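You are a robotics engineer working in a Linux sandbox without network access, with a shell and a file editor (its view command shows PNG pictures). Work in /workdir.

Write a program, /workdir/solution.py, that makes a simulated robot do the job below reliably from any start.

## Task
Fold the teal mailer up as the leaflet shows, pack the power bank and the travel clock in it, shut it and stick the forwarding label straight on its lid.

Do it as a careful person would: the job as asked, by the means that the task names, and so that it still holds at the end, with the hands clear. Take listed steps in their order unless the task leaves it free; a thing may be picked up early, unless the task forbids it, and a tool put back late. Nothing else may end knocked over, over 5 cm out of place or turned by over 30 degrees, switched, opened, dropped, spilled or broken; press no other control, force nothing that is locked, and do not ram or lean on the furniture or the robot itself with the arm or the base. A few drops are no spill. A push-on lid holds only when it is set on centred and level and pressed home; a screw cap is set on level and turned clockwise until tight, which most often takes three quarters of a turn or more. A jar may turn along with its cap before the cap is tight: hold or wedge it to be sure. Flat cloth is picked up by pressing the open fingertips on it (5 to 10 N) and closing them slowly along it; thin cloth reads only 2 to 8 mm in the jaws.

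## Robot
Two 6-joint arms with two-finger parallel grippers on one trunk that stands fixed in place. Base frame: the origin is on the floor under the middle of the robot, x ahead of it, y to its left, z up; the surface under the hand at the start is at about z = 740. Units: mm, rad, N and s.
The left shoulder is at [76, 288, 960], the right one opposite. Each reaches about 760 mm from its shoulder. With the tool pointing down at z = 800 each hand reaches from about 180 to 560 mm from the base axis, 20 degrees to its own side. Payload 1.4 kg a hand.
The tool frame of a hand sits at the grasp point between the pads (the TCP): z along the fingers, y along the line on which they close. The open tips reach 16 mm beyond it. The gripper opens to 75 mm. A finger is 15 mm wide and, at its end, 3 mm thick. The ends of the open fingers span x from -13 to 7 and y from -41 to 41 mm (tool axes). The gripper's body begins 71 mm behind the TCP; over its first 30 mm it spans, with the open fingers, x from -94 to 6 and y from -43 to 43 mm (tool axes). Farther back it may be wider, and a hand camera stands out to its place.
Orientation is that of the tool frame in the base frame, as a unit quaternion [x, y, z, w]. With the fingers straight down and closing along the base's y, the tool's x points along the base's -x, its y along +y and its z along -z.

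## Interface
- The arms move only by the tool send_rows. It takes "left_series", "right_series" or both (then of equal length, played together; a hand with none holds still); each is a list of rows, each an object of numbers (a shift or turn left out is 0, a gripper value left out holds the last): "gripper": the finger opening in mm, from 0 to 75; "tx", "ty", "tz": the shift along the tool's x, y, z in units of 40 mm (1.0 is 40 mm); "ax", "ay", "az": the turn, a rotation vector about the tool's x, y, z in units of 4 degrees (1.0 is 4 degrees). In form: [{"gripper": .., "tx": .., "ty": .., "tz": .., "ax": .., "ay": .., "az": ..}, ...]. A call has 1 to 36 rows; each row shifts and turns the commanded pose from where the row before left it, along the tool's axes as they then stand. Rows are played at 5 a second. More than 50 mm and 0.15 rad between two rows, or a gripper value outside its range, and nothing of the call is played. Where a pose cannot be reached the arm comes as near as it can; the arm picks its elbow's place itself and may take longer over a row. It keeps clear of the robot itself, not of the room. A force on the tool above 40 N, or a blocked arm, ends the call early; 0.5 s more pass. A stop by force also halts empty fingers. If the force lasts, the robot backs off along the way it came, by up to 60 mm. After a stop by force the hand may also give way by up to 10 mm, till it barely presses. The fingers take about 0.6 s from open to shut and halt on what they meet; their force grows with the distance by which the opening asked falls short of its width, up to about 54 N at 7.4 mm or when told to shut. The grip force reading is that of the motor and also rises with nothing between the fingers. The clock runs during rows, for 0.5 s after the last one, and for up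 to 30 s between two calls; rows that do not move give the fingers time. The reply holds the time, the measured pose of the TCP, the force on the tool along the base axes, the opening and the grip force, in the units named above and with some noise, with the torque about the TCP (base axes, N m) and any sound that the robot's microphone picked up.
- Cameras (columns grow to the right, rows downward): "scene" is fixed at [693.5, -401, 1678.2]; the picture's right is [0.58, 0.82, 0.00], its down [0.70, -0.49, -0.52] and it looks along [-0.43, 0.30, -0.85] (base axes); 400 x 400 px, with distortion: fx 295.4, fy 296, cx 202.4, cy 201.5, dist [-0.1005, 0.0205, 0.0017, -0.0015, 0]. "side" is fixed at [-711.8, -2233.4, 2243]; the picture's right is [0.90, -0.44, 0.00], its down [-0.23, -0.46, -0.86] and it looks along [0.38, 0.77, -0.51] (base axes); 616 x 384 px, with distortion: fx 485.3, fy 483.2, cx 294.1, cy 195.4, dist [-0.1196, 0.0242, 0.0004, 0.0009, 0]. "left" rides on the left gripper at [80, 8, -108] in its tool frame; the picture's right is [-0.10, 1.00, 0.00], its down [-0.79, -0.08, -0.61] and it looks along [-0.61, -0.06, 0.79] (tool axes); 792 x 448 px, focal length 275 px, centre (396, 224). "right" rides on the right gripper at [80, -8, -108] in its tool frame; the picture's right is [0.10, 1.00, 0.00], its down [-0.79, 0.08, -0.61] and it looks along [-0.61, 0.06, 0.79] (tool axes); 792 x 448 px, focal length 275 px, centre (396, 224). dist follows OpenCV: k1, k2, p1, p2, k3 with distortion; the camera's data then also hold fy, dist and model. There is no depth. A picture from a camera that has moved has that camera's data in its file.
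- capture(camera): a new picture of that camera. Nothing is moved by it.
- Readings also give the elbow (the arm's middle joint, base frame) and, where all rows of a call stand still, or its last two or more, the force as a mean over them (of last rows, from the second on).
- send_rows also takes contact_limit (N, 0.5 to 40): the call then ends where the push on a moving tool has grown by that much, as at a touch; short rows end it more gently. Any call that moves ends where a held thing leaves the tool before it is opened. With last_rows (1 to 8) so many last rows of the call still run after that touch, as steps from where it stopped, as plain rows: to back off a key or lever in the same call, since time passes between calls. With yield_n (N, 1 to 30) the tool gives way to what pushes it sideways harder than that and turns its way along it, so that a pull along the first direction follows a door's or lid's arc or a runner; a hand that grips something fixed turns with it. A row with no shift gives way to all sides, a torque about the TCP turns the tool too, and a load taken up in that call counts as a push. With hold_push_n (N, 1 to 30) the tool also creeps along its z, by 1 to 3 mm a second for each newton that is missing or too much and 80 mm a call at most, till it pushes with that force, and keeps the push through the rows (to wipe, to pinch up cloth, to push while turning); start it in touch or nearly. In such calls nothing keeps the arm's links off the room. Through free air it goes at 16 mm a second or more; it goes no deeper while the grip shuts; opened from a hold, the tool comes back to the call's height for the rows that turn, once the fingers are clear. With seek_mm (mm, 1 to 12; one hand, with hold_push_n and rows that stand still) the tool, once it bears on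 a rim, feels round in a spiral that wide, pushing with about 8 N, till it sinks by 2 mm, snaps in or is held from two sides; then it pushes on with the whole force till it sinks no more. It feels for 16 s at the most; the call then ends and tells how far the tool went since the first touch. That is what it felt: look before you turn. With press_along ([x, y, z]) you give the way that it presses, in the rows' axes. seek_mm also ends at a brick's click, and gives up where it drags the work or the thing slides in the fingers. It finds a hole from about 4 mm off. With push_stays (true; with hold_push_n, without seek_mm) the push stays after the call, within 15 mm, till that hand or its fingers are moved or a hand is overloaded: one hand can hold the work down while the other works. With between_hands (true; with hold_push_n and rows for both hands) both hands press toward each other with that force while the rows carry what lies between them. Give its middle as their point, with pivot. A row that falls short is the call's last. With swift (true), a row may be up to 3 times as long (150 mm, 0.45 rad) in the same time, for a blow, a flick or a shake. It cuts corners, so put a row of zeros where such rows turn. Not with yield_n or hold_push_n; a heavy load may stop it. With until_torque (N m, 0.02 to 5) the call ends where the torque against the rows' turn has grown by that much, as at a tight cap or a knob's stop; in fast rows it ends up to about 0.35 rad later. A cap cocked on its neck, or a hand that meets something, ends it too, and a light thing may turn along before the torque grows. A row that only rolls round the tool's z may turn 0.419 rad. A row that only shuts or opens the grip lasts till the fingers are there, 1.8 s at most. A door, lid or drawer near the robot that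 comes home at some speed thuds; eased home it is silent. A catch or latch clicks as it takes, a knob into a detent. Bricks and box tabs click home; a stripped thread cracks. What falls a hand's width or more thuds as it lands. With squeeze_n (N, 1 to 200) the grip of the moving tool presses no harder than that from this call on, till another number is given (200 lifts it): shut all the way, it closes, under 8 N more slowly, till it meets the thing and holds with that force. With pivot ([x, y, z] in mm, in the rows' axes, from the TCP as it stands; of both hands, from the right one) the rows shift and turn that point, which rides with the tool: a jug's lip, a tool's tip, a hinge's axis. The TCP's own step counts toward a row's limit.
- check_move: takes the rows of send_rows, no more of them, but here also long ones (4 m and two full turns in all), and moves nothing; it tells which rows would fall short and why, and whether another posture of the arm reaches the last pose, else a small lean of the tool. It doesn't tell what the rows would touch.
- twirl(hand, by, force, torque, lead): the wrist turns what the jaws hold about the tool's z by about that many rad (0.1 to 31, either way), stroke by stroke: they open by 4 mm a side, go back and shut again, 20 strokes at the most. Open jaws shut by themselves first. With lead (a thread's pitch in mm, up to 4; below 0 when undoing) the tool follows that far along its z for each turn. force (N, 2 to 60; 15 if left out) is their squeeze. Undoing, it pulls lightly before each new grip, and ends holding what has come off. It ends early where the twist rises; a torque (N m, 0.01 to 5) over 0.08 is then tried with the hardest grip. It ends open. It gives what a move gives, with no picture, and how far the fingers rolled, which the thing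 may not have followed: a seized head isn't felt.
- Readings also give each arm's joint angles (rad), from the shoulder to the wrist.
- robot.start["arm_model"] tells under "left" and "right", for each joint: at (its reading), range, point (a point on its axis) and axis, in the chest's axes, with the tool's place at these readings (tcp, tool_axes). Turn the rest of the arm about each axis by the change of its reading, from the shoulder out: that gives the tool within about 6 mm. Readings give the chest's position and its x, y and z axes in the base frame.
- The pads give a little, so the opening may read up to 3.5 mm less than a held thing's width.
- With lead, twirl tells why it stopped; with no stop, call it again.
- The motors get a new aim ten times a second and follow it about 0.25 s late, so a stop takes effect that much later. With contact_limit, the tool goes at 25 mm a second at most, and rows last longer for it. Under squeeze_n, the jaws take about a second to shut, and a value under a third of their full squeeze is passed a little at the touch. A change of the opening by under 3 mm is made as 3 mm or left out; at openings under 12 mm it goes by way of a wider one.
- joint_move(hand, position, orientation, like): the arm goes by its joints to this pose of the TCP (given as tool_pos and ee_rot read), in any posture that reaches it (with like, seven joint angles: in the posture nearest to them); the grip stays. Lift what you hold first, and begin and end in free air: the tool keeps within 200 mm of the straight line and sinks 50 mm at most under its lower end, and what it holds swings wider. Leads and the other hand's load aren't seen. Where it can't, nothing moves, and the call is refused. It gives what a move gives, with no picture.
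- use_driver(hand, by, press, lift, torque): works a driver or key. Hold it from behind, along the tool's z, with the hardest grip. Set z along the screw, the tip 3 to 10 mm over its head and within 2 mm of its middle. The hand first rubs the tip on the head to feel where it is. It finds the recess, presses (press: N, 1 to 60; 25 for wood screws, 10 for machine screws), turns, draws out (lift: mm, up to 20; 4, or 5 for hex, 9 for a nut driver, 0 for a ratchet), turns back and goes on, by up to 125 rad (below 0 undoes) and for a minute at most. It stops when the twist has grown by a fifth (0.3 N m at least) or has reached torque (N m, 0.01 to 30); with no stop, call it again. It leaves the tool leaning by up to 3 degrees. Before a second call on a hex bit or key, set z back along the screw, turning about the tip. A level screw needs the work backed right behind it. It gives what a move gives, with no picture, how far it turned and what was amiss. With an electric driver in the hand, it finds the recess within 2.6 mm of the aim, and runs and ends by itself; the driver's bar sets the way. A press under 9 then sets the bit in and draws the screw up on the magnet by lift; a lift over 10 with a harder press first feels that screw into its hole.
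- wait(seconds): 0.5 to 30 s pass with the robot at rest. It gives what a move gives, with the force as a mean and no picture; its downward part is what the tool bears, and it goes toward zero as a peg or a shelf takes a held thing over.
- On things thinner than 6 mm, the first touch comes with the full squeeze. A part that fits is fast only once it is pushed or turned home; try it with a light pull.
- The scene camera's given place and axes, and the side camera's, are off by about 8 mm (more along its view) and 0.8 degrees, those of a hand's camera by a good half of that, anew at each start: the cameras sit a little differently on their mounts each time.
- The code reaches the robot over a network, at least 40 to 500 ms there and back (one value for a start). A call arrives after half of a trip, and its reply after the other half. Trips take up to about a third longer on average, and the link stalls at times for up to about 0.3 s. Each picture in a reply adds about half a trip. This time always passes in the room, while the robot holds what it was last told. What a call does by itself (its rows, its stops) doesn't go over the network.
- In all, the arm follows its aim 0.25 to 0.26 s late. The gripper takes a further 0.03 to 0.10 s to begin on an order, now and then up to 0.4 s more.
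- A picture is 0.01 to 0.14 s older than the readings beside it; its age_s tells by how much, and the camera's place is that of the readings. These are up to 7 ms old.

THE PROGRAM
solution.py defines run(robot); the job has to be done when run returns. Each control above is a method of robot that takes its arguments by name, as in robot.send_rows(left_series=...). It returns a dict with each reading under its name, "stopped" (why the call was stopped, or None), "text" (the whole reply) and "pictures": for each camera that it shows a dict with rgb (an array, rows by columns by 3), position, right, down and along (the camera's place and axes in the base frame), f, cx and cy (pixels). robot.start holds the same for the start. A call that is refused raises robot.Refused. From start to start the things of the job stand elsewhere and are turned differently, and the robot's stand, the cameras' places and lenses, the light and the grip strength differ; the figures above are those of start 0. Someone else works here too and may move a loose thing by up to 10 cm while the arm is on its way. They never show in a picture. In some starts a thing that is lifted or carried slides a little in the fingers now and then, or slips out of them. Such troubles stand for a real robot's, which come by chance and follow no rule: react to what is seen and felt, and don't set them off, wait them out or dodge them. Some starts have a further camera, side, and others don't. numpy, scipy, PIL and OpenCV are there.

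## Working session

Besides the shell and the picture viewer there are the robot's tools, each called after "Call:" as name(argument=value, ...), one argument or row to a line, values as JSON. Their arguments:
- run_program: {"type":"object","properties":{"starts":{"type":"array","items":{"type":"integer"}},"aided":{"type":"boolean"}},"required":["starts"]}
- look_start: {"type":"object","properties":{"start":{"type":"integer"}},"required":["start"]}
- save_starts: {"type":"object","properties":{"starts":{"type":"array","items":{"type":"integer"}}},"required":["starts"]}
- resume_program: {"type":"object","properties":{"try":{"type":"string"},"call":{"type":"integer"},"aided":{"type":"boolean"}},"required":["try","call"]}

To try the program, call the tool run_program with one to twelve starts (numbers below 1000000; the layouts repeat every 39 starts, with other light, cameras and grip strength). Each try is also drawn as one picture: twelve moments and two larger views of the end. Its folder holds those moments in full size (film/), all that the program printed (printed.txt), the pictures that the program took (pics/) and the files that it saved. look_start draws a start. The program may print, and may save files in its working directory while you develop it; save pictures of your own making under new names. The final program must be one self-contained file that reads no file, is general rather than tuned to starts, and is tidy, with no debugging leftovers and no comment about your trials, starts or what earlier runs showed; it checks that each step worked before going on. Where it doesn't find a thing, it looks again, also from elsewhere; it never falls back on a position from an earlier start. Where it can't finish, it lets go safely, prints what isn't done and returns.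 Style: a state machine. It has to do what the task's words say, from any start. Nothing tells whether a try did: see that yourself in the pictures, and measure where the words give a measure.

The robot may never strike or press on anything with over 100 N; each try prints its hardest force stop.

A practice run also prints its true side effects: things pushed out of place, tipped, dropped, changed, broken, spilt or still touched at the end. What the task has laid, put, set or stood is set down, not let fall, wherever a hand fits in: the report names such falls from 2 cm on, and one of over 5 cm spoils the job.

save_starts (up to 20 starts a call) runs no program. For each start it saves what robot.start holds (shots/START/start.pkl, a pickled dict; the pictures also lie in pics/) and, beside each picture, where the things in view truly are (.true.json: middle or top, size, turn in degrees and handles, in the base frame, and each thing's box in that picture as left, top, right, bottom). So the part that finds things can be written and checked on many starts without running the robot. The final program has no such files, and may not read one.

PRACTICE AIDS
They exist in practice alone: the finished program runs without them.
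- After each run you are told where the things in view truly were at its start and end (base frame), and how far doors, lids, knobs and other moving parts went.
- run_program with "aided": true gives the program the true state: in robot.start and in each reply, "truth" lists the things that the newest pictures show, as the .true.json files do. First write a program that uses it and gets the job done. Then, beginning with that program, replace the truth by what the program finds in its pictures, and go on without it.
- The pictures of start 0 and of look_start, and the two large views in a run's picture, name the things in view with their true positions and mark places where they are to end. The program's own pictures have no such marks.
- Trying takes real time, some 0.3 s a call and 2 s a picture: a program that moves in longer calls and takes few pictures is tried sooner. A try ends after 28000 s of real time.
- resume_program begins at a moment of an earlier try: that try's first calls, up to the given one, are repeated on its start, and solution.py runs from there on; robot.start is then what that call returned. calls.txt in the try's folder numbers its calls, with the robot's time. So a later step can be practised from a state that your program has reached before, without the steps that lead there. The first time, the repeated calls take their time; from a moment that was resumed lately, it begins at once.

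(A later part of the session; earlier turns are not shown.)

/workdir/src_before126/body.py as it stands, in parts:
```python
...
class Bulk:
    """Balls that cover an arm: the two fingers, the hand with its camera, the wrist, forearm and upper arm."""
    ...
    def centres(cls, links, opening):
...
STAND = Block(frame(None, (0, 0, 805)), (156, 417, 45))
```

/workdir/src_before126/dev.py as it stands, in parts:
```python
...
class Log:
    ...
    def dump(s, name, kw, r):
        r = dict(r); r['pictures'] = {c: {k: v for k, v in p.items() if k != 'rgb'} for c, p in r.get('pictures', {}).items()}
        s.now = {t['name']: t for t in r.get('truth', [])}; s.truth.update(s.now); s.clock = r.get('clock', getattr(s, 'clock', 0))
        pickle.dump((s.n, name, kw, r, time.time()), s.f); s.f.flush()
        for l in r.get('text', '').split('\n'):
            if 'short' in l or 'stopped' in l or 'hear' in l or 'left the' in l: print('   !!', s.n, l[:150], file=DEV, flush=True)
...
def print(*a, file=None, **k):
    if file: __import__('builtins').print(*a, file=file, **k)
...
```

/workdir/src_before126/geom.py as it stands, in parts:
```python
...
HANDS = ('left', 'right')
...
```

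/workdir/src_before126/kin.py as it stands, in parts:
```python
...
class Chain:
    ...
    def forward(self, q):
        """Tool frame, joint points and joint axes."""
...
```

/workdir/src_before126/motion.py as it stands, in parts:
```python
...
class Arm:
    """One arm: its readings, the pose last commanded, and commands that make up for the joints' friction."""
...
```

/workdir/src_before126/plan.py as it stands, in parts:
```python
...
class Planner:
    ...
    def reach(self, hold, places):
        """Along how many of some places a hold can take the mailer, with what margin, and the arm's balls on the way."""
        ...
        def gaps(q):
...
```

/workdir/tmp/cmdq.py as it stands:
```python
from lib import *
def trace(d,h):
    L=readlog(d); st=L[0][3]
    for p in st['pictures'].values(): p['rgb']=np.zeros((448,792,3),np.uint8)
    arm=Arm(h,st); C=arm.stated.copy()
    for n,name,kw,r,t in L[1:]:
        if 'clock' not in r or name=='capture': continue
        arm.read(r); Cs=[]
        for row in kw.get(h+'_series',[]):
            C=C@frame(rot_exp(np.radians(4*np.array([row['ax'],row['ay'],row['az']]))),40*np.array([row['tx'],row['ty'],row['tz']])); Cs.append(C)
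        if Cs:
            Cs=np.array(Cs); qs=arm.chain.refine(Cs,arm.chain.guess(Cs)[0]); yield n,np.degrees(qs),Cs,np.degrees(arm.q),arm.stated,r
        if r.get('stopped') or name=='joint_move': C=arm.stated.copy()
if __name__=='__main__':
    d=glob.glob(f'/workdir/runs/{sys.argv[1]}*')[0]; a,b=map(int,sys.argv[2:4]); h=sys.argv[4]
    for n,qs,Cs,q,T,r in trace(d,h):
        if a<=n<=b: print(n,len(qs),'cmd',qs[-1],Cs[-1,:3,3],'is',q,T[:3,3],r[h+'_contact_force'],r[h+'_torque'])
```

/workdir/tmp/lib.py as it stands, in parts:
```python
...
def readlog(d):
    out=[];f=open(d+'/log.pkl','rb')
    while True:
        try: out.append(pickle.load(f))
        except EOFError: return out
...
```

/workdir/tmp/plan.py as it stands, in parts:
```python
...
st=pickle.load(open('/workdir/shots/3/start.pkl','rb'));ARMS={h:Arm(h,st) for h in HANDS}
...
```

```bash
cd /workdir; awk '/== SHUT/{f=1} f' runs/126_start86/dev.txt | grep -v "left the tool" | sed -E 's/ b=9[01]//; s/ f=(89|9[01])//' | cut -c1-175 | head -75; echo; awk '/== SHUT/{f=1} f' runs/126_start96/dev.txt | grep -v "left the tool\|spy" | cut -c1-150 | head -24
```

```text
676 == SHUT cpu 116 clock 1447
680  stroke r side=-1 lean=30 along=-25 m=14
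682   look r 209 0.93 [ 430.9    5.4 -130.1] d[ 3. -5. -1.] f=88 b=89 lid=-5 tuck=53 wR=91 wL=90
697   spy over o[-8.  -5.7 19.2] [ 23.7  33.1 149.1] w 60.1 F [-4.   3.8  1.6] [428.0, 10.0, 741.0] -129.0 0 lid=7 tuck=95 wL=90 wR=90 
704   spy shut o[-1.5  1.5  9.1] [ 18.1  31.5 137.3] w 49.1 F [-5.9  3.3  2.5] [426.0, 14.0, 741.0] -129.0 0 lid=6 tuck=121 wL=90 wR=90 
712   spy swing o[  1.6 -21.9  -0.5] [ 20.8 -10.5 103.9] w 49.5 F [-2.4  2.3  2.2] [424.0, 16.0, 741.0] -130.0 0 lid=38 tuck=127 wL=90 wR=90 
722   spy lower o[ 4.4 -2.7 -4.7] [ 20.8 -20.8  77.8] w 49.3 F [-0.2 -2.6  5.4] [424.0, 16.0, 741.0] -130.0 0 lid=64 tuck=126 wL=90 wR=90 
722 XX practice abort shut:2855 tuck_in:2865 follow:3168
723   spy at trouble [424.0, 16.0, 741.0] -130.0 0 lid=64 tuck=126 wL=90 wR=90 
723 == RECOVER cpu 117 clock 1513
737   look l 320 0.78 [ 432.4  -11.1 -123. ] d[  3. -10.  -1.] b=89 lid=30 tuck=74 wR=89 wL=89
737   look r 226 0.69 [ 431.5   -8.1 -123.1] d[ 2. -7. -1.] b=89 lid=30 tuck=76 wR=89 wL=89
737   look l 285 0.84 [ 432.4  -11.4 -122.8] d[  3. -10.  -1.] b=89 lid=32(28) tuck=76 wR=89 wL=90
737   look r 275 0.93 [ 433.4   -7.1 -122.3] d[ 4. -6. -0.] b=89 lid=30 tuck=75 wR=89 wL=90
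737 == SHUT cpu 120 clock 1535
739  stroke r side=-1 lean=30 along=0 m=33
741   look r 187 0.92 [ 431.2   -6.8 -122.7] d[ 2. -6. -1.] b=89 lid=29 tuck=76 wR=90 wL=90
753   spy over o[-11.8 -13.4  11.5] [ -4.1  -8.5 122.5] w 60.1 F [ 0.5 -0.  -0.7] [430.0, -1.0, 741.0] -122.0 0 lid=44 tuck=95 wL=90 wR=90 
759   spy shut o[ -8.1 -12.2  11. ] [ -3.5  -3.3 108.6] w 49.4 F [-0.3 -0.4 -0.9] [442.0, -8.0, 741.0] -120.0 0 lid=50 tuck=102 wL=90 wR=90 
763   spy swing o[-8.9 -9.4 10.1] [ -3.1 -13.4 104.2] w 49.2 F [-4.7  2.   1.2] [442.0, -8.0, 741.0] -120.0 0 lid=56 tuck=89 wL=90 wR=90 
769   spy lower o[-5.9 -7.6  3.7] [ -5.3 -18.9  79.3] w 49.2 F [-0.2  0.2 -0.6] [445.0, -9.0, 741.0] -121.0 0 lid=71 tuck=90 wL=90 wR=90 
782   spy press o[-6.9 -6.9 -3.2] [ -3.3 -36.4  58.8] w 72.5 F [ 4.7 -1.5 14.9] [445.0, -9.0, 741.0] -121.0 0 lid=86 tuck=50 wL=90 wR=90 
784   look r 193 0.39 NO
784   look r 200 0.36 NO
784   look r 223 0.33 NO
794   look l 284 0.87 [ 445.4  -20.6 -122.5] d[  1. -12.  -2.] b=89 lid=56(53) tuck=59 wR=89 wL=89
794   look r 212 0.89 [ 446.7  -16.9 -122.2] d[ 3. -8. -1.] b=89 lid=55 tuck=59 wR=89 wL=89
794   look l 251 0.88 [ 446.5  -18.8 -122.2] d[  3. -10.  -1.] b=89 lid=54 tuck=59 wR=89 wL=90
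794   look r 282 0.92 [ 447.3  -15.1 -121.7] d[ 3. -6. -1.] lid=55 tuck=60 wR=89 wL=90
794 == SHUT cpu 124 clock 1613
795  stroke r side=-1 lean=15 along=0 m=22
797   look r 255 0.87 [ 449.4  -15.2 -121.6] d[ 5. -6. -1.] lid=55 tuck=59 wR=88 wL=90
813   spy over o[ -8.6 -19.6   4.9] [  0.5 -14.2  98. ] w 60.0 F [-6.2  2.2 -0.5] [470.0, -26.0, 741.0] -117.0 0 lid=59 tuck=75 wL=90 wR=90 
820   spy shut o[-10.4 -18.7   5.1] [ -2.5 -13.   90.5] w 49.1 F [ 0.4 -0.  -2.4] [469.0, -26.0, 741.0] -117.0 0 lid=66 tuck=75 wL=90 wR=90 
829   spy swing o[-6.5 -6.   7.8] [ -4.9 -12.9 104. ] w 49.1 F [ 0.5  0.5 -2.1] [469.0, -25.0, 741.0] -117.0 0 lid=59 tuck=75 wL=90 wR=90 
836   spy lower o[ -9.8 -14.1   4.3] [ -3.6 -20.1  78.5] w 49.1 F [-5.6  1.6 -0.2] [468.0, -25.0, 741.0] -118.0 0 lid=72 tuck=75 wL=90 wR=90 
850   spy press o[-8.8 -2.9 -4.7] [ -3.1 -38.3  58.9] w 72.2 F [ 2.9 -2.4 13.1] [469.0, -25.0, 741.0] -117.0 0 lid=86 tuck=52 wL=90 wR=90 
852   look r 141 0.28 NO
852   look r 246 0.28 NO
852   look r 350 0.18 NO
862   look l 244 0.92 [ 469.2  -36.4 -119.1] d[  1. -10.  -2.] lid=56 tuck=58 wR=89 wL=89
862   look r 261 0.95 [ 474.6  -31.2 -118.6] d[ 7. -5. -2.] lid=56 tuck=55(61) wR=90 wL=89
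862   look l 285 0.89 [ 471.7  -34.7 -118.5] d[ 4. -9. -2.] lid=54 tuck=56(61) wR=90 wL=90
862   look r 279 0.94 [ 471.7  -32.3 -118.2] d[ 4. -6. -1.] lid=55 tuck=59 wR=90 wL=90
862 == SHUT cpu 129 clock 1713
862 XX no hand can shift the mailer shut:2855 stage:2415 carry:3120 carry:2276 handle:1507
863   spy at trouble [468.0, -26.0, 741.0] -117.0 0 lid=53 tuck=61 wL=90 wR=90 
863 == RECOVER cpu 130 clock 1713
874   look l 243 0.94 [ 470.   -36.8 -118.9] d[  2. -11.  -2.] lid=55 tuck=59 wR=90 wL=90
874   look r 260 0.93 [ 473.5  -31.8 -118.4] d[ 5. -6. -1.] lid=56 tuck=59 wR=90 wL=90
874   look l 281 0.88 [ 471.6  -34.4 -118.6] d[ 4. -8. -2.] lid=56 tuck=59 wR=90 wL=91
874   look r 278 0.94 [ 471.6  -32.7 -118.2] d[ 4. -7. -1.] lid=55 tuck=60 wR=90 wL=90
874 == SHUT cpu 131 clock 1735
874 XX no hand can shift the mailer shut:2855 stage:2415 carry:3120 carry:2276 handle:1507
875   spy at trouble [468.0, -26.0, 741.0] -117.0 0 lid=53 tuck=61 wL=90 wR=90 
875 == RECOVER cpu 133 clock 1735
886   look l 245 0.94 [ 470.4  -36.3 -118.8] d[  2. -10.  -2.] lid=55 tuck=60 wR=90 wL=90
886   look r 261 0.93 [ 473.2  -32.  -118.4] d[ 5. -6. -1.] lid=55 tuck=59 wR=90 wL=90
886   look l 283 0.88 [ 471.6  -34.  -118.5] d[ 4. -8. -2.] lid=55 tuck=59 wR=90 wL=91
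886   look r 278 0.95 [ 471.6  -33.  -118.3] d[ 4. -7. -1.] lid=55 tuck=60 wR=90 wL=91
886 == SHUT cpu 133 clock 1756
886 XX no hand can shift the mailer shut:2855 stage:2415 carry:3120 carry:2276 handle:1507
887   spy at trouble [468.0, -26.0, 741.0] -117.0 0 lid=53 tuck=61 wL=90 wR=90 
887 == RECOVER cpu 135 clock 1756
898   look l 242 0.91 [ 470.1  -36.7 -118.9] d[  2. -11.  -2.] lid=55 tuck=60 wR=90 wL=91
898   look r 261 0.94 [ 472.9  -32.5 -118.5] d[ 5. -6. -1.] lid=55 tuck=60 wR=90 wL=91
898   look l 286 0.88 [ 471.5  -34.2 -118.7] d[ 4. -8. -2.] lid=55 tuck=60 wR=90 wL=91
898   look r 282 0.95 [ 471.7  -33.2 -118.3] d[ 4. -7. -1.] lid=55 tuck=60 wR=90 wL=91
898 == SHUT cpu 136 clock 1777
898 XX no hand can shift the mailer shut:2855 stage:2415 carry:3120 carry:2276 handle:1507
899   spy at trouble [468.0, -26.0, 741.0] -117.0 0 lid=53 tuck=61 wL=90 wR=90 
899 == RECOVER cpu 137 clock 1777
910   look l 245 0.94 [ 470.3  -35.8 -118.8] d[  2. -10.  -2.] lid=55 tuck=60 wR=90 wL=91
910   look r 259 0.93 [ 472.9  -32.2 -118.4] d[ 5. -6. -1.] lid=55 tuck=60 wR=90 wL=90
910   look l 284 0.88 [ 471.6  -33.9 -118.5] d[ 4. -8. -2.] lid=54 tuck=60 wR=90 wL=91

679 == SHUT cpu 149 clock 1478
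683  stroke r side=-1 lean=30 along=-25 m=16
685   look r 165 0.93 [ 437.8    3.1 -128.8] d[ -2. -11.  -2.] f=88 b=89 tuck=53 wR=91 wL=85
731   look r 199 0.78 [ 442.5    9.4 -131.7] d[ -0. -13.  -2.] f=89 b=89 lid=87(91) tuck=90? wR=91 wL=85?
741   look l 337 0.89 [ 444.6    4.6 -131.9] d[  2. -17.  -2.] f=89 b=89 lid=87 tuck=89 wR=89 wL=89
741   look r 155 0.87 [ 444.3    9.3 -132.3] d[  1. -13.  -2.] f=89 b=89 lid=87 tuck=89 wR=89 wL=89
741   look l 318 0.91 [ 445.3    3.9 -132.3] d[  2. -18.  -2.] f=89 b=89 lid=87? tuck=89 wR=89 wL=89
741   look r 370 0.95 [ 445.9    8.4 -131.9] d[  3. -14.  -2.] f=89 b=89 lid=90 tuck=89 wR=89 wL=89
741 == SHUT cpu 153 clock 1563
741 == PEEL_LABEL cpu 153 clock 1563
745   spot forwarding label [303.4 372.8] 148 [293.0, 383.0, 815.0] -120.0
   !! 746 left hand out of reach, approached as far as the arm can: row 23 (row 23: the arm would meet the robot's body; short by 1.0 mm and 0.052 rad
747 XX a move fell short peel_label:2900 travel:2061 play:1137
748 == RECOVER cpu 155 clock 1584
761   look l 335 0.84 [ 444.1    4.  -131.8] d[  1. -18.  -2.] f=89 b=89 lid=70 tuck=89 wR=89 wL=89
761   look r 214 0.72 [ 445.     9.5 -132.5] d[  2. -13.  -3.] f=89 b=90 lid=75 tuck=90 wR=89 wL=89
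761   look l 331 0.88 [ 445.3    4.9 -132.4] d[  2. -17.  -2.] f=89 b=90 lid=80 tuck=90 wR=89 wL=88
761   look r 378 0.94 [ 445.6    8.7 -132. ] d[  3. -13.  -2.] f=89 b=90 lid=90 tuck=90 wR=89 wL=88
761 == PEEL_LABEL cpu 157 clock 1603
765   spot forwarding label [304.5 372.6] 148 [293.0, 383.0, 815.0] -120.0
   !! 766 left hand out of reach, approached as far as the arm can: row 20 (row 20: the arm would meet the robot's body; short by 3.0 mm and 0.087 rad
767 XX a move fell short peel_label:2900 travel:2061 play:1137
768 == RECOVER cpu 159 clock 1623
781   look l 317 0.91 [ 443.7    4.1 -132. ] d[  1. -18.  -2.] f=89 b=90 lid=90? tuck=89 wR=89 wL=89
```

```bash
cd /workdir; cat src/body.py; sed -n 120,262p src/plan.py
```

```text
# ---------------------------------------------------------------- the arms' bulk, as balls

class Bulk:
    """Balls that cover an arm: the two fingers, the hand with its camera, the wrist, forearm and upper arm."""
    FINGER = np.array([(-2, 1.5, 13, 3), (3, 1.5, 13, 3), (-8, 3, 4, 4.5), (2, 3, 4, 4.5), (-17, 4, -7, 6), (-7, 4, -7, 6),
                       (3, 4, -7, 6), (-28, 6, -21, 8), (-13, 6, -21, 8), (3, 6, -21, 8), (-42, 8, -37, 10),
                       (-20, 8, -37, 10), (3, 9, -37, 11), (-80, 10, -55, 12), (-58, 10, -52, 13), (-36, 10, -54, 13),
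                       (-15, 10, -54, 13), (4, 10, -54, 13)])
    PALM = np.array([(x, y, -77, 17) for x in (-82, -55, -30, -6) for y in (-30, 0, 30)]
                    + [(-44, 0, z, 31) for z in (-105, -130, -155, -180)] + [(-83, 0, -98, 16)]
                    + [(x, 0, -123, 6) for x in (-5, 8, 21, 34, 47, 60)] + [(83, 0, -120, 21)])
    HAND = np.r_[FINGER, FINGER * (1, -1, 1, 1), PALM]
    FINGERS = 2 * len(FINGER)
    SPREAD = np.r_[np.repeat([0.5, -0.5], len(FINGER)), np.zeros(len(PALM))][:, None] * Y
    RADII = np.r_[HAND[:, 3], 36, 38, 32, 38, 38, np.full(7, 36), np.full(5, 48)]
    LOWER = len(RADII) - 12
    AT_WORK = np.r_[np.maximum(0, 16 + 0.17 * (HAND[:, 2] - 16)), np.zeros(len(RADII) - len(HAND))]
    CARE = 1 + AT_WORK / 9
    LARGE = np.flatnonzero(RADII >= 6)

    @classmethod
    def centres(cls, links, opening):
        T, points, axes = links
        local = cls.HAND[:, :3] + np.asarray(opening, float)[..., None, None] * cls.SPREAD
        shoulder, elbow, knuckle, motor = (points[..., [i], :] for i in (1, 2, 3, 4))
        wrist, hinge = apply(T, WRIST)[..., None, :], axes[..., [3], :]
        crook = elbow + 60 * unit(cross(hinge, elbow - knuckle) + 0.245 * (knuckle - elbow))
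        return np.concatenate([
            local @ np.swapaxes(T[..., :3, :3], -1, -2) + T[..., None, :3, 3],
            wrist + np.c_[[45, 72]] * unit(motor - wrist), (knuckle + motor) / 2, knuckle + np.c_[[15, -15]] * hinge,
            crook + np.c_[np.linspace(0, 0.86, 7)] * (knuckle - crook),
            shoulder + np.c_[np.linspace(0.2, 1, 5)] * (elbow - shoulder)], -2)

    @classmethod
    def between(cls, a, b):
        """The gap from each ball of an arm (.., ball, 3) to another arm in any of its poses."""
        b = b[..., cls.LARGE, :].reshape(-1, 3)
        squared = (a ** 2).sum(-1)[..., None] + (b ** 2).sum(-1) - 2 * a @ b.T
        radii = np.resize(cls.RADII[cls.LARGE], len(b))
        return (np.sqrt(np.maximum(squared, 0)) - radii).min(-1) - cls.RADII


class Block:
    """A thing in the way, as a box with a frame and half sizes."""

    def __init__(self, pose, half):
        self.pose, self.half = pose, np.array(half, float)

    def gaps(self, points):
        return np.linalg.norm(np.maximum(np.abs(apply(inverse(self.pose), points)) - self.half, 0), axis=-1)


STAND = Block(frame(None, (0, 0, 805)), (156, 417, 45))
    """Knows what is in the way, and finds strokes, places and routes that keep clear of it."""
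    AMPLE, SNUG, TIGHT, BERTH, APART = 14.0, 1.0, -3.0, 28.0, 14.0
    SHIFTS = np.array(list(itertools.product(range(-90, 61, 30), range(-175, 141, 35), range(-36, 37, 12))), float)
    ANYWHERE = np.array(list(itertools.product(range(300, 476, 25), range(-210, 211, 35), range(-170, -9, 10))), float)

    def __init__(self, arms, belief):
        self.arms, self.belief = arms, belief
        self.blocks, self.ignored, self.ground, self.failures = {}, set(), None, Counter()
        self.random, self.outposts = np.random.default_rng(0), {}

    @contextmanager
    def ignoring(self, names):
        before, self.ignored = self.ignored, self.ignored | set(names)
        try:
            yield
        finally:
            self.ignored = before

    def thing_gaps(self, points):
        gaps = self.ground.gaps(points) if self.ground else np.full(points.shape[:-1], np.inf)
        return np.min([gaps] + [block.gaps(points) for name, block in self.blocks.items() if name not in self.ignored], 0)

    def table_room(self, points):
        """How far points on the table are from the mailer, other things and the open edges."""
        card = BLANK.gaps(self.belief.box() @ BLANK.frames(self.belief.shape), points).min(0)
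        return np.min([self.thing_gaps(points), self.ground.support(points), card], 0)

    def free_gaps(self, balls, panels):
        """The least gap from an arm's balls to the table, the mailer and other things."""
        gaps = np.min([balls[..., 2] - TABLE_Z, BLANK.gaps(panels, balls).min(-2), self.thing_gaps(balls)], 0)
        return (gaps - Bulk.RADII).min(-1)

    def work_gaps(self, balls, card=np.inf):
        """Like free gaps, ball by ball, for a hand at work: the fingers' places are known best and need least room."""
        near = np.minimum(card, self.thing_gaps(balls) - Bulk.RADII)
        return np.minimum((near + 2) * Bulk.CARE, balls[..., 2] - TABLE_Z - Bulk.RADII + Bulk.AT_WORK)

    @staticmethod
    def body_gap(commanded):
        """The room left before the robot would refuse a command as too near its own stand."""
        return (STAND.gaps(commanded) - Bulk.RADII)[..., :Bulk.LOWER].min(-1) - 20

    def clearance(self, places, shapes):
        """The room that the mailer has at each of some places, in any of some shapes."""
        points = rim_at(places, shapes)
        gaps = np.minimum(self.thing_gaps(points), np.maximum(points[..., 0] - 110, 0) + STAND.gaps(points) / 4)
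        return np.minimum(gaps.min(-1), self.ground.support(places) - 45)

    def rate(self, stroke, box):
        """The least room that a stroke has, to things (mm) or to the joints' limits (degrees)."""
        arm, margins, swept = self.arms[stroke.hand], [], []
        for leg in stroke.legs.values():
            base, forces = frame(None, leg.raised * UP) @ box, rotate(box[:3, :3], leg.forces)
            q, spare = arm.model.solve(base @ leg.poses, exact=False)
            urged = q + arm.model.strain(q, forces, leg.point)
            balls, commanded = (Bulk.centres(links, leg.openings) for links in (arm.model.links(q), arm.chain.forward(urged)))
            card = BLANK.gaps(base @ BLANK.frames(leg.shape), balls) - Bulk.RADII
            card[:, leg.touches, :Bulk.FINGERS] = np.inf
            margins += [spare.min(), arm.model.spare(urged).min() + 4, self.work_gaps(balls, card.min(1)).min(),
                        self.body_gap(commanded).min(), 50 - np.degrees(np.abs(np.diff(q, axis=0)).max(initial=0)),
                        self.ground.support(balls[forces[:, 2] < -6, :Bulk.FINGERS:Bulk.FINGERS // 2]).min(initial=99)]
            swept.append([balls, commanded])
        stroke.margin, stroke.balls = min(margins), np.concatenate(swept, 1)
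        stroke.cost += 3 * self.failures[stroke.key]
        return stroke

    def strokes(self, families, box, shape, hands=HANDS, count=1, limit=80):
        """The best strokes of some families, the best first."""
        promising = []
        for family in families:
            cost, poses = family.outline(shape)
            for hand in hands:
                spare = self.arms[hand].model.solve(box @ poses, exact=False)[1].min(1)
                bound = np.minimum(spare, self.AMPLE) - cost
                promising += [(bound[row], family, row, hand) for row in np.flatnonzero(spare > 0)]
        promising.sort(key=lambda entry: -entry[0])
        found = []
        for bound, family, row, hand in promising[:limit]:
            if len(found) >= count and found[count - 1].score >= bound:
                break
            stroke = self.rate(Stroke(family, row, hand, shape), box)
            if stroke.margin > self.TIGHT:
                found = sorted(found + [stroke], key=lambda s: -s.score)
        return found[:count]

    def best(self, families, hand, planned=None):
        """The best stroke for a hand, where the mailer and the other hand are now."""
        box, shape = self.belief.box(), self.belief.shape
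        found = self.strokes(families, box, shape, [hand], count=24, limit=150)
        if planned:
            found.append(self.rate(Stroke(*planned.key, shape), box))
        for stroke in found:
            stroke.margin = min(stroke.margin, stroke.gap_to(self.arms[OTHER[hand]].balls) - self.APART / 2)
        return max((stroke for stroke in found if stroke.margin > self.TIGHT), key=lambda stroke: stroke.score, default=None)

    def pair(self, works, holds, box, shape, hand, kept=None):
        """The best stroke for a hand, with a hold for the other if any are named. Gives score, margin, stroke and hold."""
        best = -np.inf, 0, None, None
        workers = self.strokes(works, box, shape, [hand], count=6 if holds else 1)
        if not workers or not holds:
            return (workers[0].score, workers[0].margin, workers[0], None) if workers else best
        panels = box @ BLANK.frames(workers[0].shapes[workers[0].shared])
        for hold in self.strokes(holds, box, shape, [OTHER[hand]], count=30):
            pressed = hold.balls[:, -1]
            card = (BLANK.gaps(panels, pressed[0]) - Bulk.RADII + 2) * Bulk.CARE
            card[:, hold.legs['press'].touches, :Bulk.FINGERS] = np.inf
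            for work in workers:
                margin = min(work.margin, hold.margin, card.min())
                cost = work.cost + hold.cost - 3 * hold.same(kept)
                if worth_of(margin) - cost > best[0]:
                    margin = min(margin, work.gap_to(pressed) - self.APART)
                    if margin > self.TIGHT and worth_of(margin) - cost > best[0]:
                        best = worth_of(margin) - cost, margin, work, hold
        return best

    def station(self, fold, kept=None, loss=None):
        """A place for the mailer with a stroke and a hold for a fold: near its stations, or else anywhere.

        The loss tells how much worse than need be a place is for the work that follows.
        """
        found = self.near(fold, fold.stations, kept, loss, 12)
        margin = found[1].margin if found else self.TIGHT - 1
        if margin < self.SNUG:
            if fold not in self.outposts:
                self.outposts[fold] = self.scout(fold, margin + 2, 5)
            found = self.near(fold, self.outposts[fold], kept, loss, 5) or found
        if not found:
            self.outposts.pop(fold)
            raise NoRoom('there is no place with room for the next fold')
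        return found

    def near(self, fold, stations, kept, loss, berth):
        """The best place at or near some stations that keeps a berth, with its stroke and hold."""
        here, shape, options = self.belief.place, self.belief.shape, []
        for hand, *nominal in stations:
            elsewhere = self.SHIFTS[~self.belief.lies_at(nominal + self.SHIFTS)]
            shifts = np.r_[[[*(here[:2] - nominal[:2]), wrap(here[2] - nominal[2])]], elsewhere]
            costs = np.linalg.norm(shifts / (30, 40, 10), axis=1) + (abs(shifts[0, 2]) / 60 + 1.5) * (np.arange(len(shifts)) > 0)
            roomy = self.clearance(nominal + shifts, shape) > berth
            options += [(cost, hand, place) for cost, place in zip(costs[roomy], (nominal + shifts)[roomy]) if cost < 8]
        best, tried = (-np.inf, 0, None), 0
        for cost, hand, place in sorted(options, key=lambda option: option[0])[:150]:
            score, margin, work, hold = self.pair(fold.works, fold.holds, box_at(place), shape, hand, kept)
```

```bash
cd /workdir; sed -n 262,381p src/plan.py; cd tmp; export OMP_NUM_THREADS=1; cat > body1.py <<'E'
from cmdq import *
import re
bad=[];good=[]
for d in sorted(glob.glob('/workdir/runs/12[1356]_start*')):
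    if not os.path.isdir(d): continue
    L=readlog(d); st=L[0][3]
    for p in st['pictures'].values(): p['rgb']=np.zeros((448,792,3),np.uint8)
    for h in HANDS:
        ch=Arm(h,st).chain
        for n,qs,Cs,q,S,r in trace(d,h):
            m=re.search(h+r" hand out of reach.*?\(row (\d+): the arm would meet the robot's body; short by ([\d.]+)",r['text'])
            if 'short by' in r['text'] and not m: continue
            balls=Bulk.centres(ch.forward(np.radians(qs)),r[h+'_grip_width'])
            g=STAND.gaps(balls)-Bulk.RADII
            if m:
                k=int(m[1])-1; i=g[k,:Bulk.LOWER].argmin(); print(d[-11:],n,h,'row',k,'short',m[2],'gap',g[k,:Bulk.LOWER].min().round(1),'ball',i,balls[k,i],'upper',g[k,Bulk.LOWER:Bulk.LOWER+7].min().round(1),qs[k],Cs[k,:3,3]); bad.append((h,balls[k]))
            else: good+= [(h,b) for b in balls[::2] if b[:Bulk.LOWER,0].min()<215]
pickle.dump((bad,good),open('body1.pkl','wb')); print(len(good),len(Bulk.HAND),Bulk.LOWER)
E
python3 body1.py
```

```text
            score, margin, work, hold = self.pair(fold.works, fold.holds, box_at(place), shape, hand, kept)
            if work:
                work.margin, lost = margin, loss(place) if loss else 0
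                if score - lost - cost > best[0] and self.clearance(place, work.shapes) > berth - 4:
                    best = score - lost - cost, min(margin, self.AMPLE - lost), (place, work, hold)
            tried += best[1] > 0
            if best[1] >= fold.ample - 0.15 * tried and tried > 0:
                break
        return best[2]

    def scout(self, fold, least, berth):
        """Search the whole table for a station with more than some room for a fold. Gives a list of one or none."""
        here, shape, found = self.belief.place, self.belief.shape, []
        outlines = np.concatenate([family.outline(shape)[1] for family in fold.works])
        places = np.concatenate([some[self.clearance(some, shape) > berth] for some in np.array_split(self.ANYWHERE, 20)])
        ways = np.linalg.norm(np.c_[places[:, :2] - here[:2], 3.5 * wrap(places[:, 2] - here[2])], axis=1)
        for (way, place), hand in itertools.product(zip(np.sort(ways), places[np.argsort(ways)]), fold.hands):
            if self.arms[hand].model.solve(box_at(place) @ outlines, exact=False)[1].min(1).max() > max(least, 2):
                _, margin, work, _ = self.pair(fold.works, fold.holds, box_at(place), shape, hand)
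                if work and margin > least and self.clearance(place, work.shapes) > berth - 4:
                    found.append((min(margin, fold.ample) - way / 200, (hand, *place)))
                    if margin >= fold.ample:
                        break
        return [max(found)[1]] if found else []

    def passage(self, goal):
        """Places by way of which the mailer can slide to a goal."""
        start, shape = self.belief.place, self.belief.shape
        short = wrap(goal[2] - start[2])
        long = short - 360 * np.sign(short)

        def length(a, b):
            return np.linalg.norm((a - b) * (1, 1, 3.5), axis=-1)
        for berth, twist in ((15, short), (7, short), (15, long), (0, short), (0, long)):
            ends = np.array([start, (*goal[:2], start[2] + twist)])
            nodes = self.random.uniform((260 + 4 * berth, -170, ends[:, 2].min() - 10), (490, 170, ends[:, 2].max() + 10), (250, 3))
            corners = thread(ends, nodes, lambda places: self.clearance(places, shape), length, berth)
            if corners is not None:
                return np.concatenate([np.linspace(a, b, int(length(a, b) / 20) + 2)[1:] for a, b in zip(corners, corners[1:])])
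        raise Setback('the mailer has no free way')

    def reach(self, hold, places):
        """Along how many of some places a hold can take the mailer, with what margin, and the arm's balls on the way."""
        model, leg = self.arms[hold.hand].model, hold.legs['press']
        q, spare = model.solve(box_at(places) @ leg.poses[-1], exact=False)
        balls = Bulk.centres(model.links(q), leg.openings[-1])
        margins = np.min([spare, self.work_gaps(balls).min(-1), self.body_gap(balls) + 2 * leg.forces[-1, 2]], 0)
        count = np.argmax(np.r_[margins < 2, True])
        return count, margins[:count].min(initial=min(hold.margin, self.AMPLE)), balls

    def handle(self, families, places, wanted):
        """The hold that takes the mailer farthest along some places, and how many of them; wanted ones come first."""
        best = -np.inf, None, 0
        for hold in self.strokes(families, self.belief.box(), self.belief.shape, count=60, limit=200):
            count, margin, _ = self.reach(hold, places)
            if count >= min(3, len(places)):
                score = 2 * count + 30 * (count == len(places)) + margin - hold.cost + 12 * sum(map(hold.same, wanted))
                best = max(best, (score, hold, count), key=lambda entry: entry[0])
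        if best[1] is None:
            raise Setback('no hand can shift the mailer')
        return best[1:]

    def draggers(self, families, places, most=95.0):
        """Two fingertip holds, well apart, that take the flat mailer farthest along some places, and how many of them."""
        box, options = self.belief.box(), {hand: [] for hand in HANDS}
        overshot = places + 0.3 * (places - self.belief.place)
        for family, hand in itertools.product(families, HANDS):
            for hold in self.strokes([family], box, self.belief.shape, [hand], count=4, limit=8):
                leg = hold.legs['press']
                track = apply(np.r_[[box], box_at(places)], apply(leg.poses[-1], leg.point))
                way = np.cumsum(np.linalg.norm(np.diff(track, axis=0), axis=1))
                count, margin, balls = self.reach(hold, overshot[(way < most) & (self.ground.support(track[1:]) > 15)])
                options[hand].append((count, margin - hold.cost, track[0], balls, hold))
        pairs = [(3 * min(a[0], b[0]) + min(a[1], b[1]) + 0.1 * min(np.linalg.norm(a[2] - b[2]), 260), a, b)
                 for a, b in itertools.product(*options.values()) if min(a[0], b[0]) and np.linalg.norm(a[2] - b[2]) > 170]
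        for _, a, b in sorted(pairs, key=lambda pair: -pair[0])[:150]:
            count = min(a[0], b[0])
            if a[4].gap_to(b[4].balls[:, -1]) > 30 and min(Bulk.between(a[3][i], b[3][i]).min() for i in (count // 2, count - 1)) > 30:
                return (a[4], b[4]), count
        raise Setback('the hands cannot drag the mailer')

    def route(self, hand, goal, opening, load=None):
        """Joint angles by way of which the hand gets to a frame, clear of everything; load is points of what it holds."""
        arm, others = self.arms[hand], self.arms[OTHER[hand]].balls
        panels = self.belief.box() @ BLANK.frames(self.belief.shape)

        def gaps(q):
            links = arm.model.links(q)
            balls, commanded = Bulk.centres(links, opening), Bulk.centres(arm.chain.forward(q), opening)
            arms = np.minimum(Bulk.between(balls, others[0]), Bulk.between(commanded, others[1])).min(-1)
            least = [self.free_gaps(balls, panels), arms, self.body_gap(commanded) + 14]
            if load is not None:
                points = apply(links[0][:, None], load)
                least += [BLANK.gaps(panels, points).min((1, 2)), self.thing_gaps(points).min(1), points[..., 2].min(1) - TABLE_Z]
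            return np.min(least, 0)

        def length(a, b):
            return np.linalg.norm((a - b) * (400, 400, 330, 230, 180, 110), axis=-1)
        ends = np.array([arm.q, arm.joint_path(goal)])
        backed = [frame(None, up * UP) @ T @ frame(None, -back * UP) for T in (arm.tool, goal)
                  for back, up in ((40, 0), (90, 0), (0, 40), (0, 90), (60, 60), (30, 150))]
        backed, spare = arm.model.solve(np.array(backed), exact=False)
        for spread in (1, 1.6):
            about = ends[0] + self.random.uniform(-0.2, 1.2, (90, 1)) * (ends[1] - ends[0])
            about += spread * self.random.normal((0, -0.25, 0, -0.1, 0, 0), (0.3, 0.3, 0.25, 0.4, 0.3, 0.4), (90, 6))
            nodes = np.r_[backed[spare > 0], np.clip(about, *(arm.chain.limits + (0.15, -0.15)).T)]
            corners = thread(ends, nodes, gaps, length, self.BERTH / spread)
            if corners is not None:
                return self.paced(corners, length)
        raise Setback(f'the {hand} hand has no free way')

    @staticmethod
    def paced(corners, length):
        """Rows along straight lines of joint angles, slow at the corners."""
        rows = []
        for a, b in zip(corners, corners[1:]):
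            t = np.linspace(0, 1, int(length(a, b) / 32) + 3)[1:, None]
            rows.append(a + (b - a) * (t - 0.7 * np.sin(2 * np.pi * t) / (2 * np.pi)))
        return np.concatenate(rows)

126_start89 819 left row 25 short 1.0 gap 53.7 ball 6 [204.2 434.6 880.5] upper 251.7 [-36.6 -21.7 145.7  36.2  84.2  -1.2] [229.4 405.9 878.2]
126_start89 839 left row 30 short 3.0 gap 55.3 ball 1 [187.7 458.3 876.3] upper 263.5 [-41.4 -20.9 142.   40.8  90.    0.7] [210.2 431.5 889.7]
126_start89 859 left row 24 short 1.0 gap 52.1 ball 1 [206.2 433.2 866. ] upper 254.3 [-31.8 -22.1 145.2  39.6  88.6  -7.5] [219.7 400.7 878.8]
126_start96 746 left row 22 short 1.0 gap 52.6 ball 17 [209.3 404.5 888.2] upper 229.8 [-38.4  -8.1 143.6  38.3  60.2 -13.5] [246.1 353.  861.6]
126_start96 766 left row 19 short 3.0 gap 43.7 ball 6 [202.6 389.  867.4] upper 246.1 [-37.3  -9.6 140.2  47.1  70.5  -5. ] [224.3 359.7 872.8]
126_start96 786 left row 31 short 4.0 gap 43.6 ball 6 [198.3 397.  876. ] upper 250.4 [-44.2 -11.7 139.9  47.7  67.5  -1.2] [224.6 372.3 883.5]
126_start96 806 left row 23 short 2.0 gap 46.3 ball 6 [200.3 383.8 877.7] upper 247.0 [-46.4 -12.  141.   47.4  63.4   5.9] [229.8 364.1 887.7]
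126_start96 826 left row 15 short 6.0 gap 42.8 ball 6 [195.9 385.1 878. ] upper 246.1 [-48.8 -13.6 142.2  46.8  63.1   8.2] [226.8 367.9 888.2]
126_start96 847 left row 0 short 14.0 gap 37.7 ball 9 [193.4 384.5 876.3] upper 234.4 [-46.7 -11.1 143.9  42.9  63.6  10.7] [231.1 362.8 874.6]
19869 60 65
```

```bash
cd /workdir; ls; cat exp.py; wc -l src/*.py; cat build.sh
```

```text
PARTS
brief.sh
build.sh
dry.py
exp.py
exp_batch.py
last.sh
old
part.sh
pics
pics.py
runs
shots
show.sh
solution.py
src
src_before117
src_before123
src_before124
src_before125
src_before126
start0
sum.sh
tmp
STOP=[]; Dev.SPY=['SHUT']; PATIENCE=6
ABORT={'81':'swing','86':'lower'}.get(os.getcwd().split('start')[-1])
_follow=Dev.follow
def follow(s, stroke, name, *a, **k):
    global ABORT
    o=_follow(s, stroke, name, *a, **k)
    if name==ABORT:
        ABORT=None; raise Setback('practice abort')
    return o
Dev.follow=follow
   288 src/bench.py
    55 src/body.py
   139 src/dev.py
   103 src/edges.py
   244 src/estimate.py
   159 src/geom.py
   706 src/job.py
   146 src/kin.py
   150 src/model.py
   173 src/motion.py
   393 src/plan.py
    65 src/repertoire.py
   156 src/sight.py
   383 src/strokes.py
  3160 total
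#!/bin/bash
# usage: build.sh        dev build (PARTS + dev + exp.py);  build.sh final: PARTS only
cd /workdir; for p in $(cat PARTS); do cat src/$p.py; done > solution.py
[ "$1" = final ] || cat src/dev.py exp.py >> solution.py
python3 -c "import ast;ast.parse(open('/workdir/solution.py').read())"
```

```bash
cd /workdir; cat src/body.py; cat tmp/body1.py
```

```text
# ---------------------------------------------------------------- the arms' bulk, as balls

class Bulk:
    """Balls that cover an arm: the two fingers, the hand with its camera, the wrist, forearm and upper arm."""
    FINGER = np.array([(-2, 1.5, 13, 3), (3, 1.5, 13, 3), (-8, 3, 4, 4.5), (2, 3, 4, 4.5), (-17, 4, -7, 6), (-7, 4, -7, 6),
                       (3, 4, -7, 6), (-28, 6, -21, 8), (-13, 6, -21, 8), (3, 6, -21, 8), (-42, 8, -37, 10),
                       (-20, 8, -37, 10), (3, 9, -37, 11), (-80, 10, -55, 12), (-58, 10, -52, 13), (-36, 10, -54, 13),
                       (-15, 10, -54, 13), (4, 10, -54, 13)])
    PALM = np.array([(x, y, -77, 17) for x in (-82, -55, -30, -6) for y in (-30, 0, 30)]
                    + [(-44, 0, z, 31) for z in (-105, -130, -155, -180)] + [(-83, 0, -98, 16)]
                    + [(x, 0, -123, 6) for x in (-5, 8, 21, 34, 47, 60)] + [(83, 0, -120, 21)])
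    HAND = np.r_[FINGER, FINGER * (1, -1, 1, 1), PALM]
    FINGERS = 2 * len(FINGER)
    SPREAD = np.r_[np.repeat([0.5, -0.5], len(FINGER)), np.zeros(len(PALM))][:, None] * Y
    RADII = np.r_[HAND[:, 3], 36, 38, 32, 38, 38, np.full(7, 36), np.full(5, 48)]
    LOWER = len(RADII) - 12
    AT_WORK = np.r_[np.maximum(0, 16 + 0.17 * (HAND[:, 2] - 16)), np.zeros(len(RADII) - len(HAND))]
    CARE = 1 + AT_WORK / 9
    LARGE = np.flatnonzero(RADII >= 6)

    @classmethod
    def centres(cls, links, opening):
        T, points, axes = links
        local = cls.HAND[:, :3] + np.asarray(opening, float)[..., None, None] * cls.SPREAD
        shoulder, elbow, knuckle, motor = (points[..., [i], :] for i in (1, 2, 3, 4))
        wrist, hinge = apply(T, WRIST)[..., None, :], axes[..., [3], :]
        crook = elbow + 60 * unit(cross(hinge, elbow - knuckle) + 0.245 * (knuckle - elbow))
        return np.concatenate([
            local @ np.swapaxes(T[..., :3, :3], -1, -2) + T[..., None, :3, 3],
            wrist + np.c_[[45, 72]] * unit(motor - wrist), (knuckle + motor) / 2, knuckle + np.c_[[15, -15]] * hinge,
            crook + np.c_[np.linspace(0, 0.86, 7)] * (knuckle - crook),
            shoulder + np.c_[np.linspace(0.2, 1, 5)] * (elbow - shoulder)], -2)

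    @classmethod
    def between(cls, a, b):
        """The gap from each ball of an arm (.., ball, 3) to another arm in any of its poses."""
        b = b[..., cls.LARGE, :].reshape(-1, 3)
        squared = (a ** 2).sum(-1)[..., None] + (b ** 2).sum(-1) - 2 * a @ b.T
        radii = np.resize(cls.RADII[cls.LARGE], len(b))
        return (np.sqrt(np.maximum(squared, 0)) - radii).min(-1) - cls.RADII


class Block:
    """A thing in the way, as a box with a frame and half sizes."""

    def __init__(self, pose, half):
        self.pose, self.half = pose, np.array(half, float)

    def gaps(self, points):
        return np.linalg.norm(np.maximum(np.abs(apply(inverse(self.pose), points)) - self.half, 0), axis=-1)


STAND = Block(frame(None, (0, 0, 805)), (156, 417, 45))
from cmdq import *
import re
bad=[];good=[]
for d in sorted(glob.glob('/workdir/runs/12[1356]_start*')):
    if not os.path.isdir(d): continue
    L=readlog(d); st=L[0][3]
    for p in st['pictures'].values(): p['rgb']=np.zeros((448,792,3),np.uint8)
    for h in HANDS:
        ch=Arm(h,st).chain
        for n,qs,Cs,q,S,r in trace(d,h):
            m=re.search(h+r" hand out of reach.*?\(row (\d+): the arm would meet the robot's body; short by ([\d.]+)",r['text'])
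            if 'short by' in r['text'] and not m: continue
            balls=Bulk.centres(ch.forward(np.radians(qs)),r[h+'_grip_width'])
            g=STAND.gaps(balls)-Bulk.RADII
            if m:
                k=int(m[1])-1; i=g[k,:Bulk.LOWER].argmin(); print(d[-11:],n,h,'row',k,'short',m[2],'gap',g[k,:Bulk.LOWER].min().round(1),'ball',i,balls[k,i],'upper',g[k,Bulk.LOWER:Bulk.LOWER+7].min().round(1),qs[k],Cs[k,:3,3]); bad.append((h,balls[k]))
            else: good+= [(h,b) for b in balls[::2] if b[:Bulk.LOWER,0].min()<215]
pickle.dump((bad,good),open('body1.pkl','wb')); print(len(good),len(Bulk.HAND),Bulk.LOWER)
```

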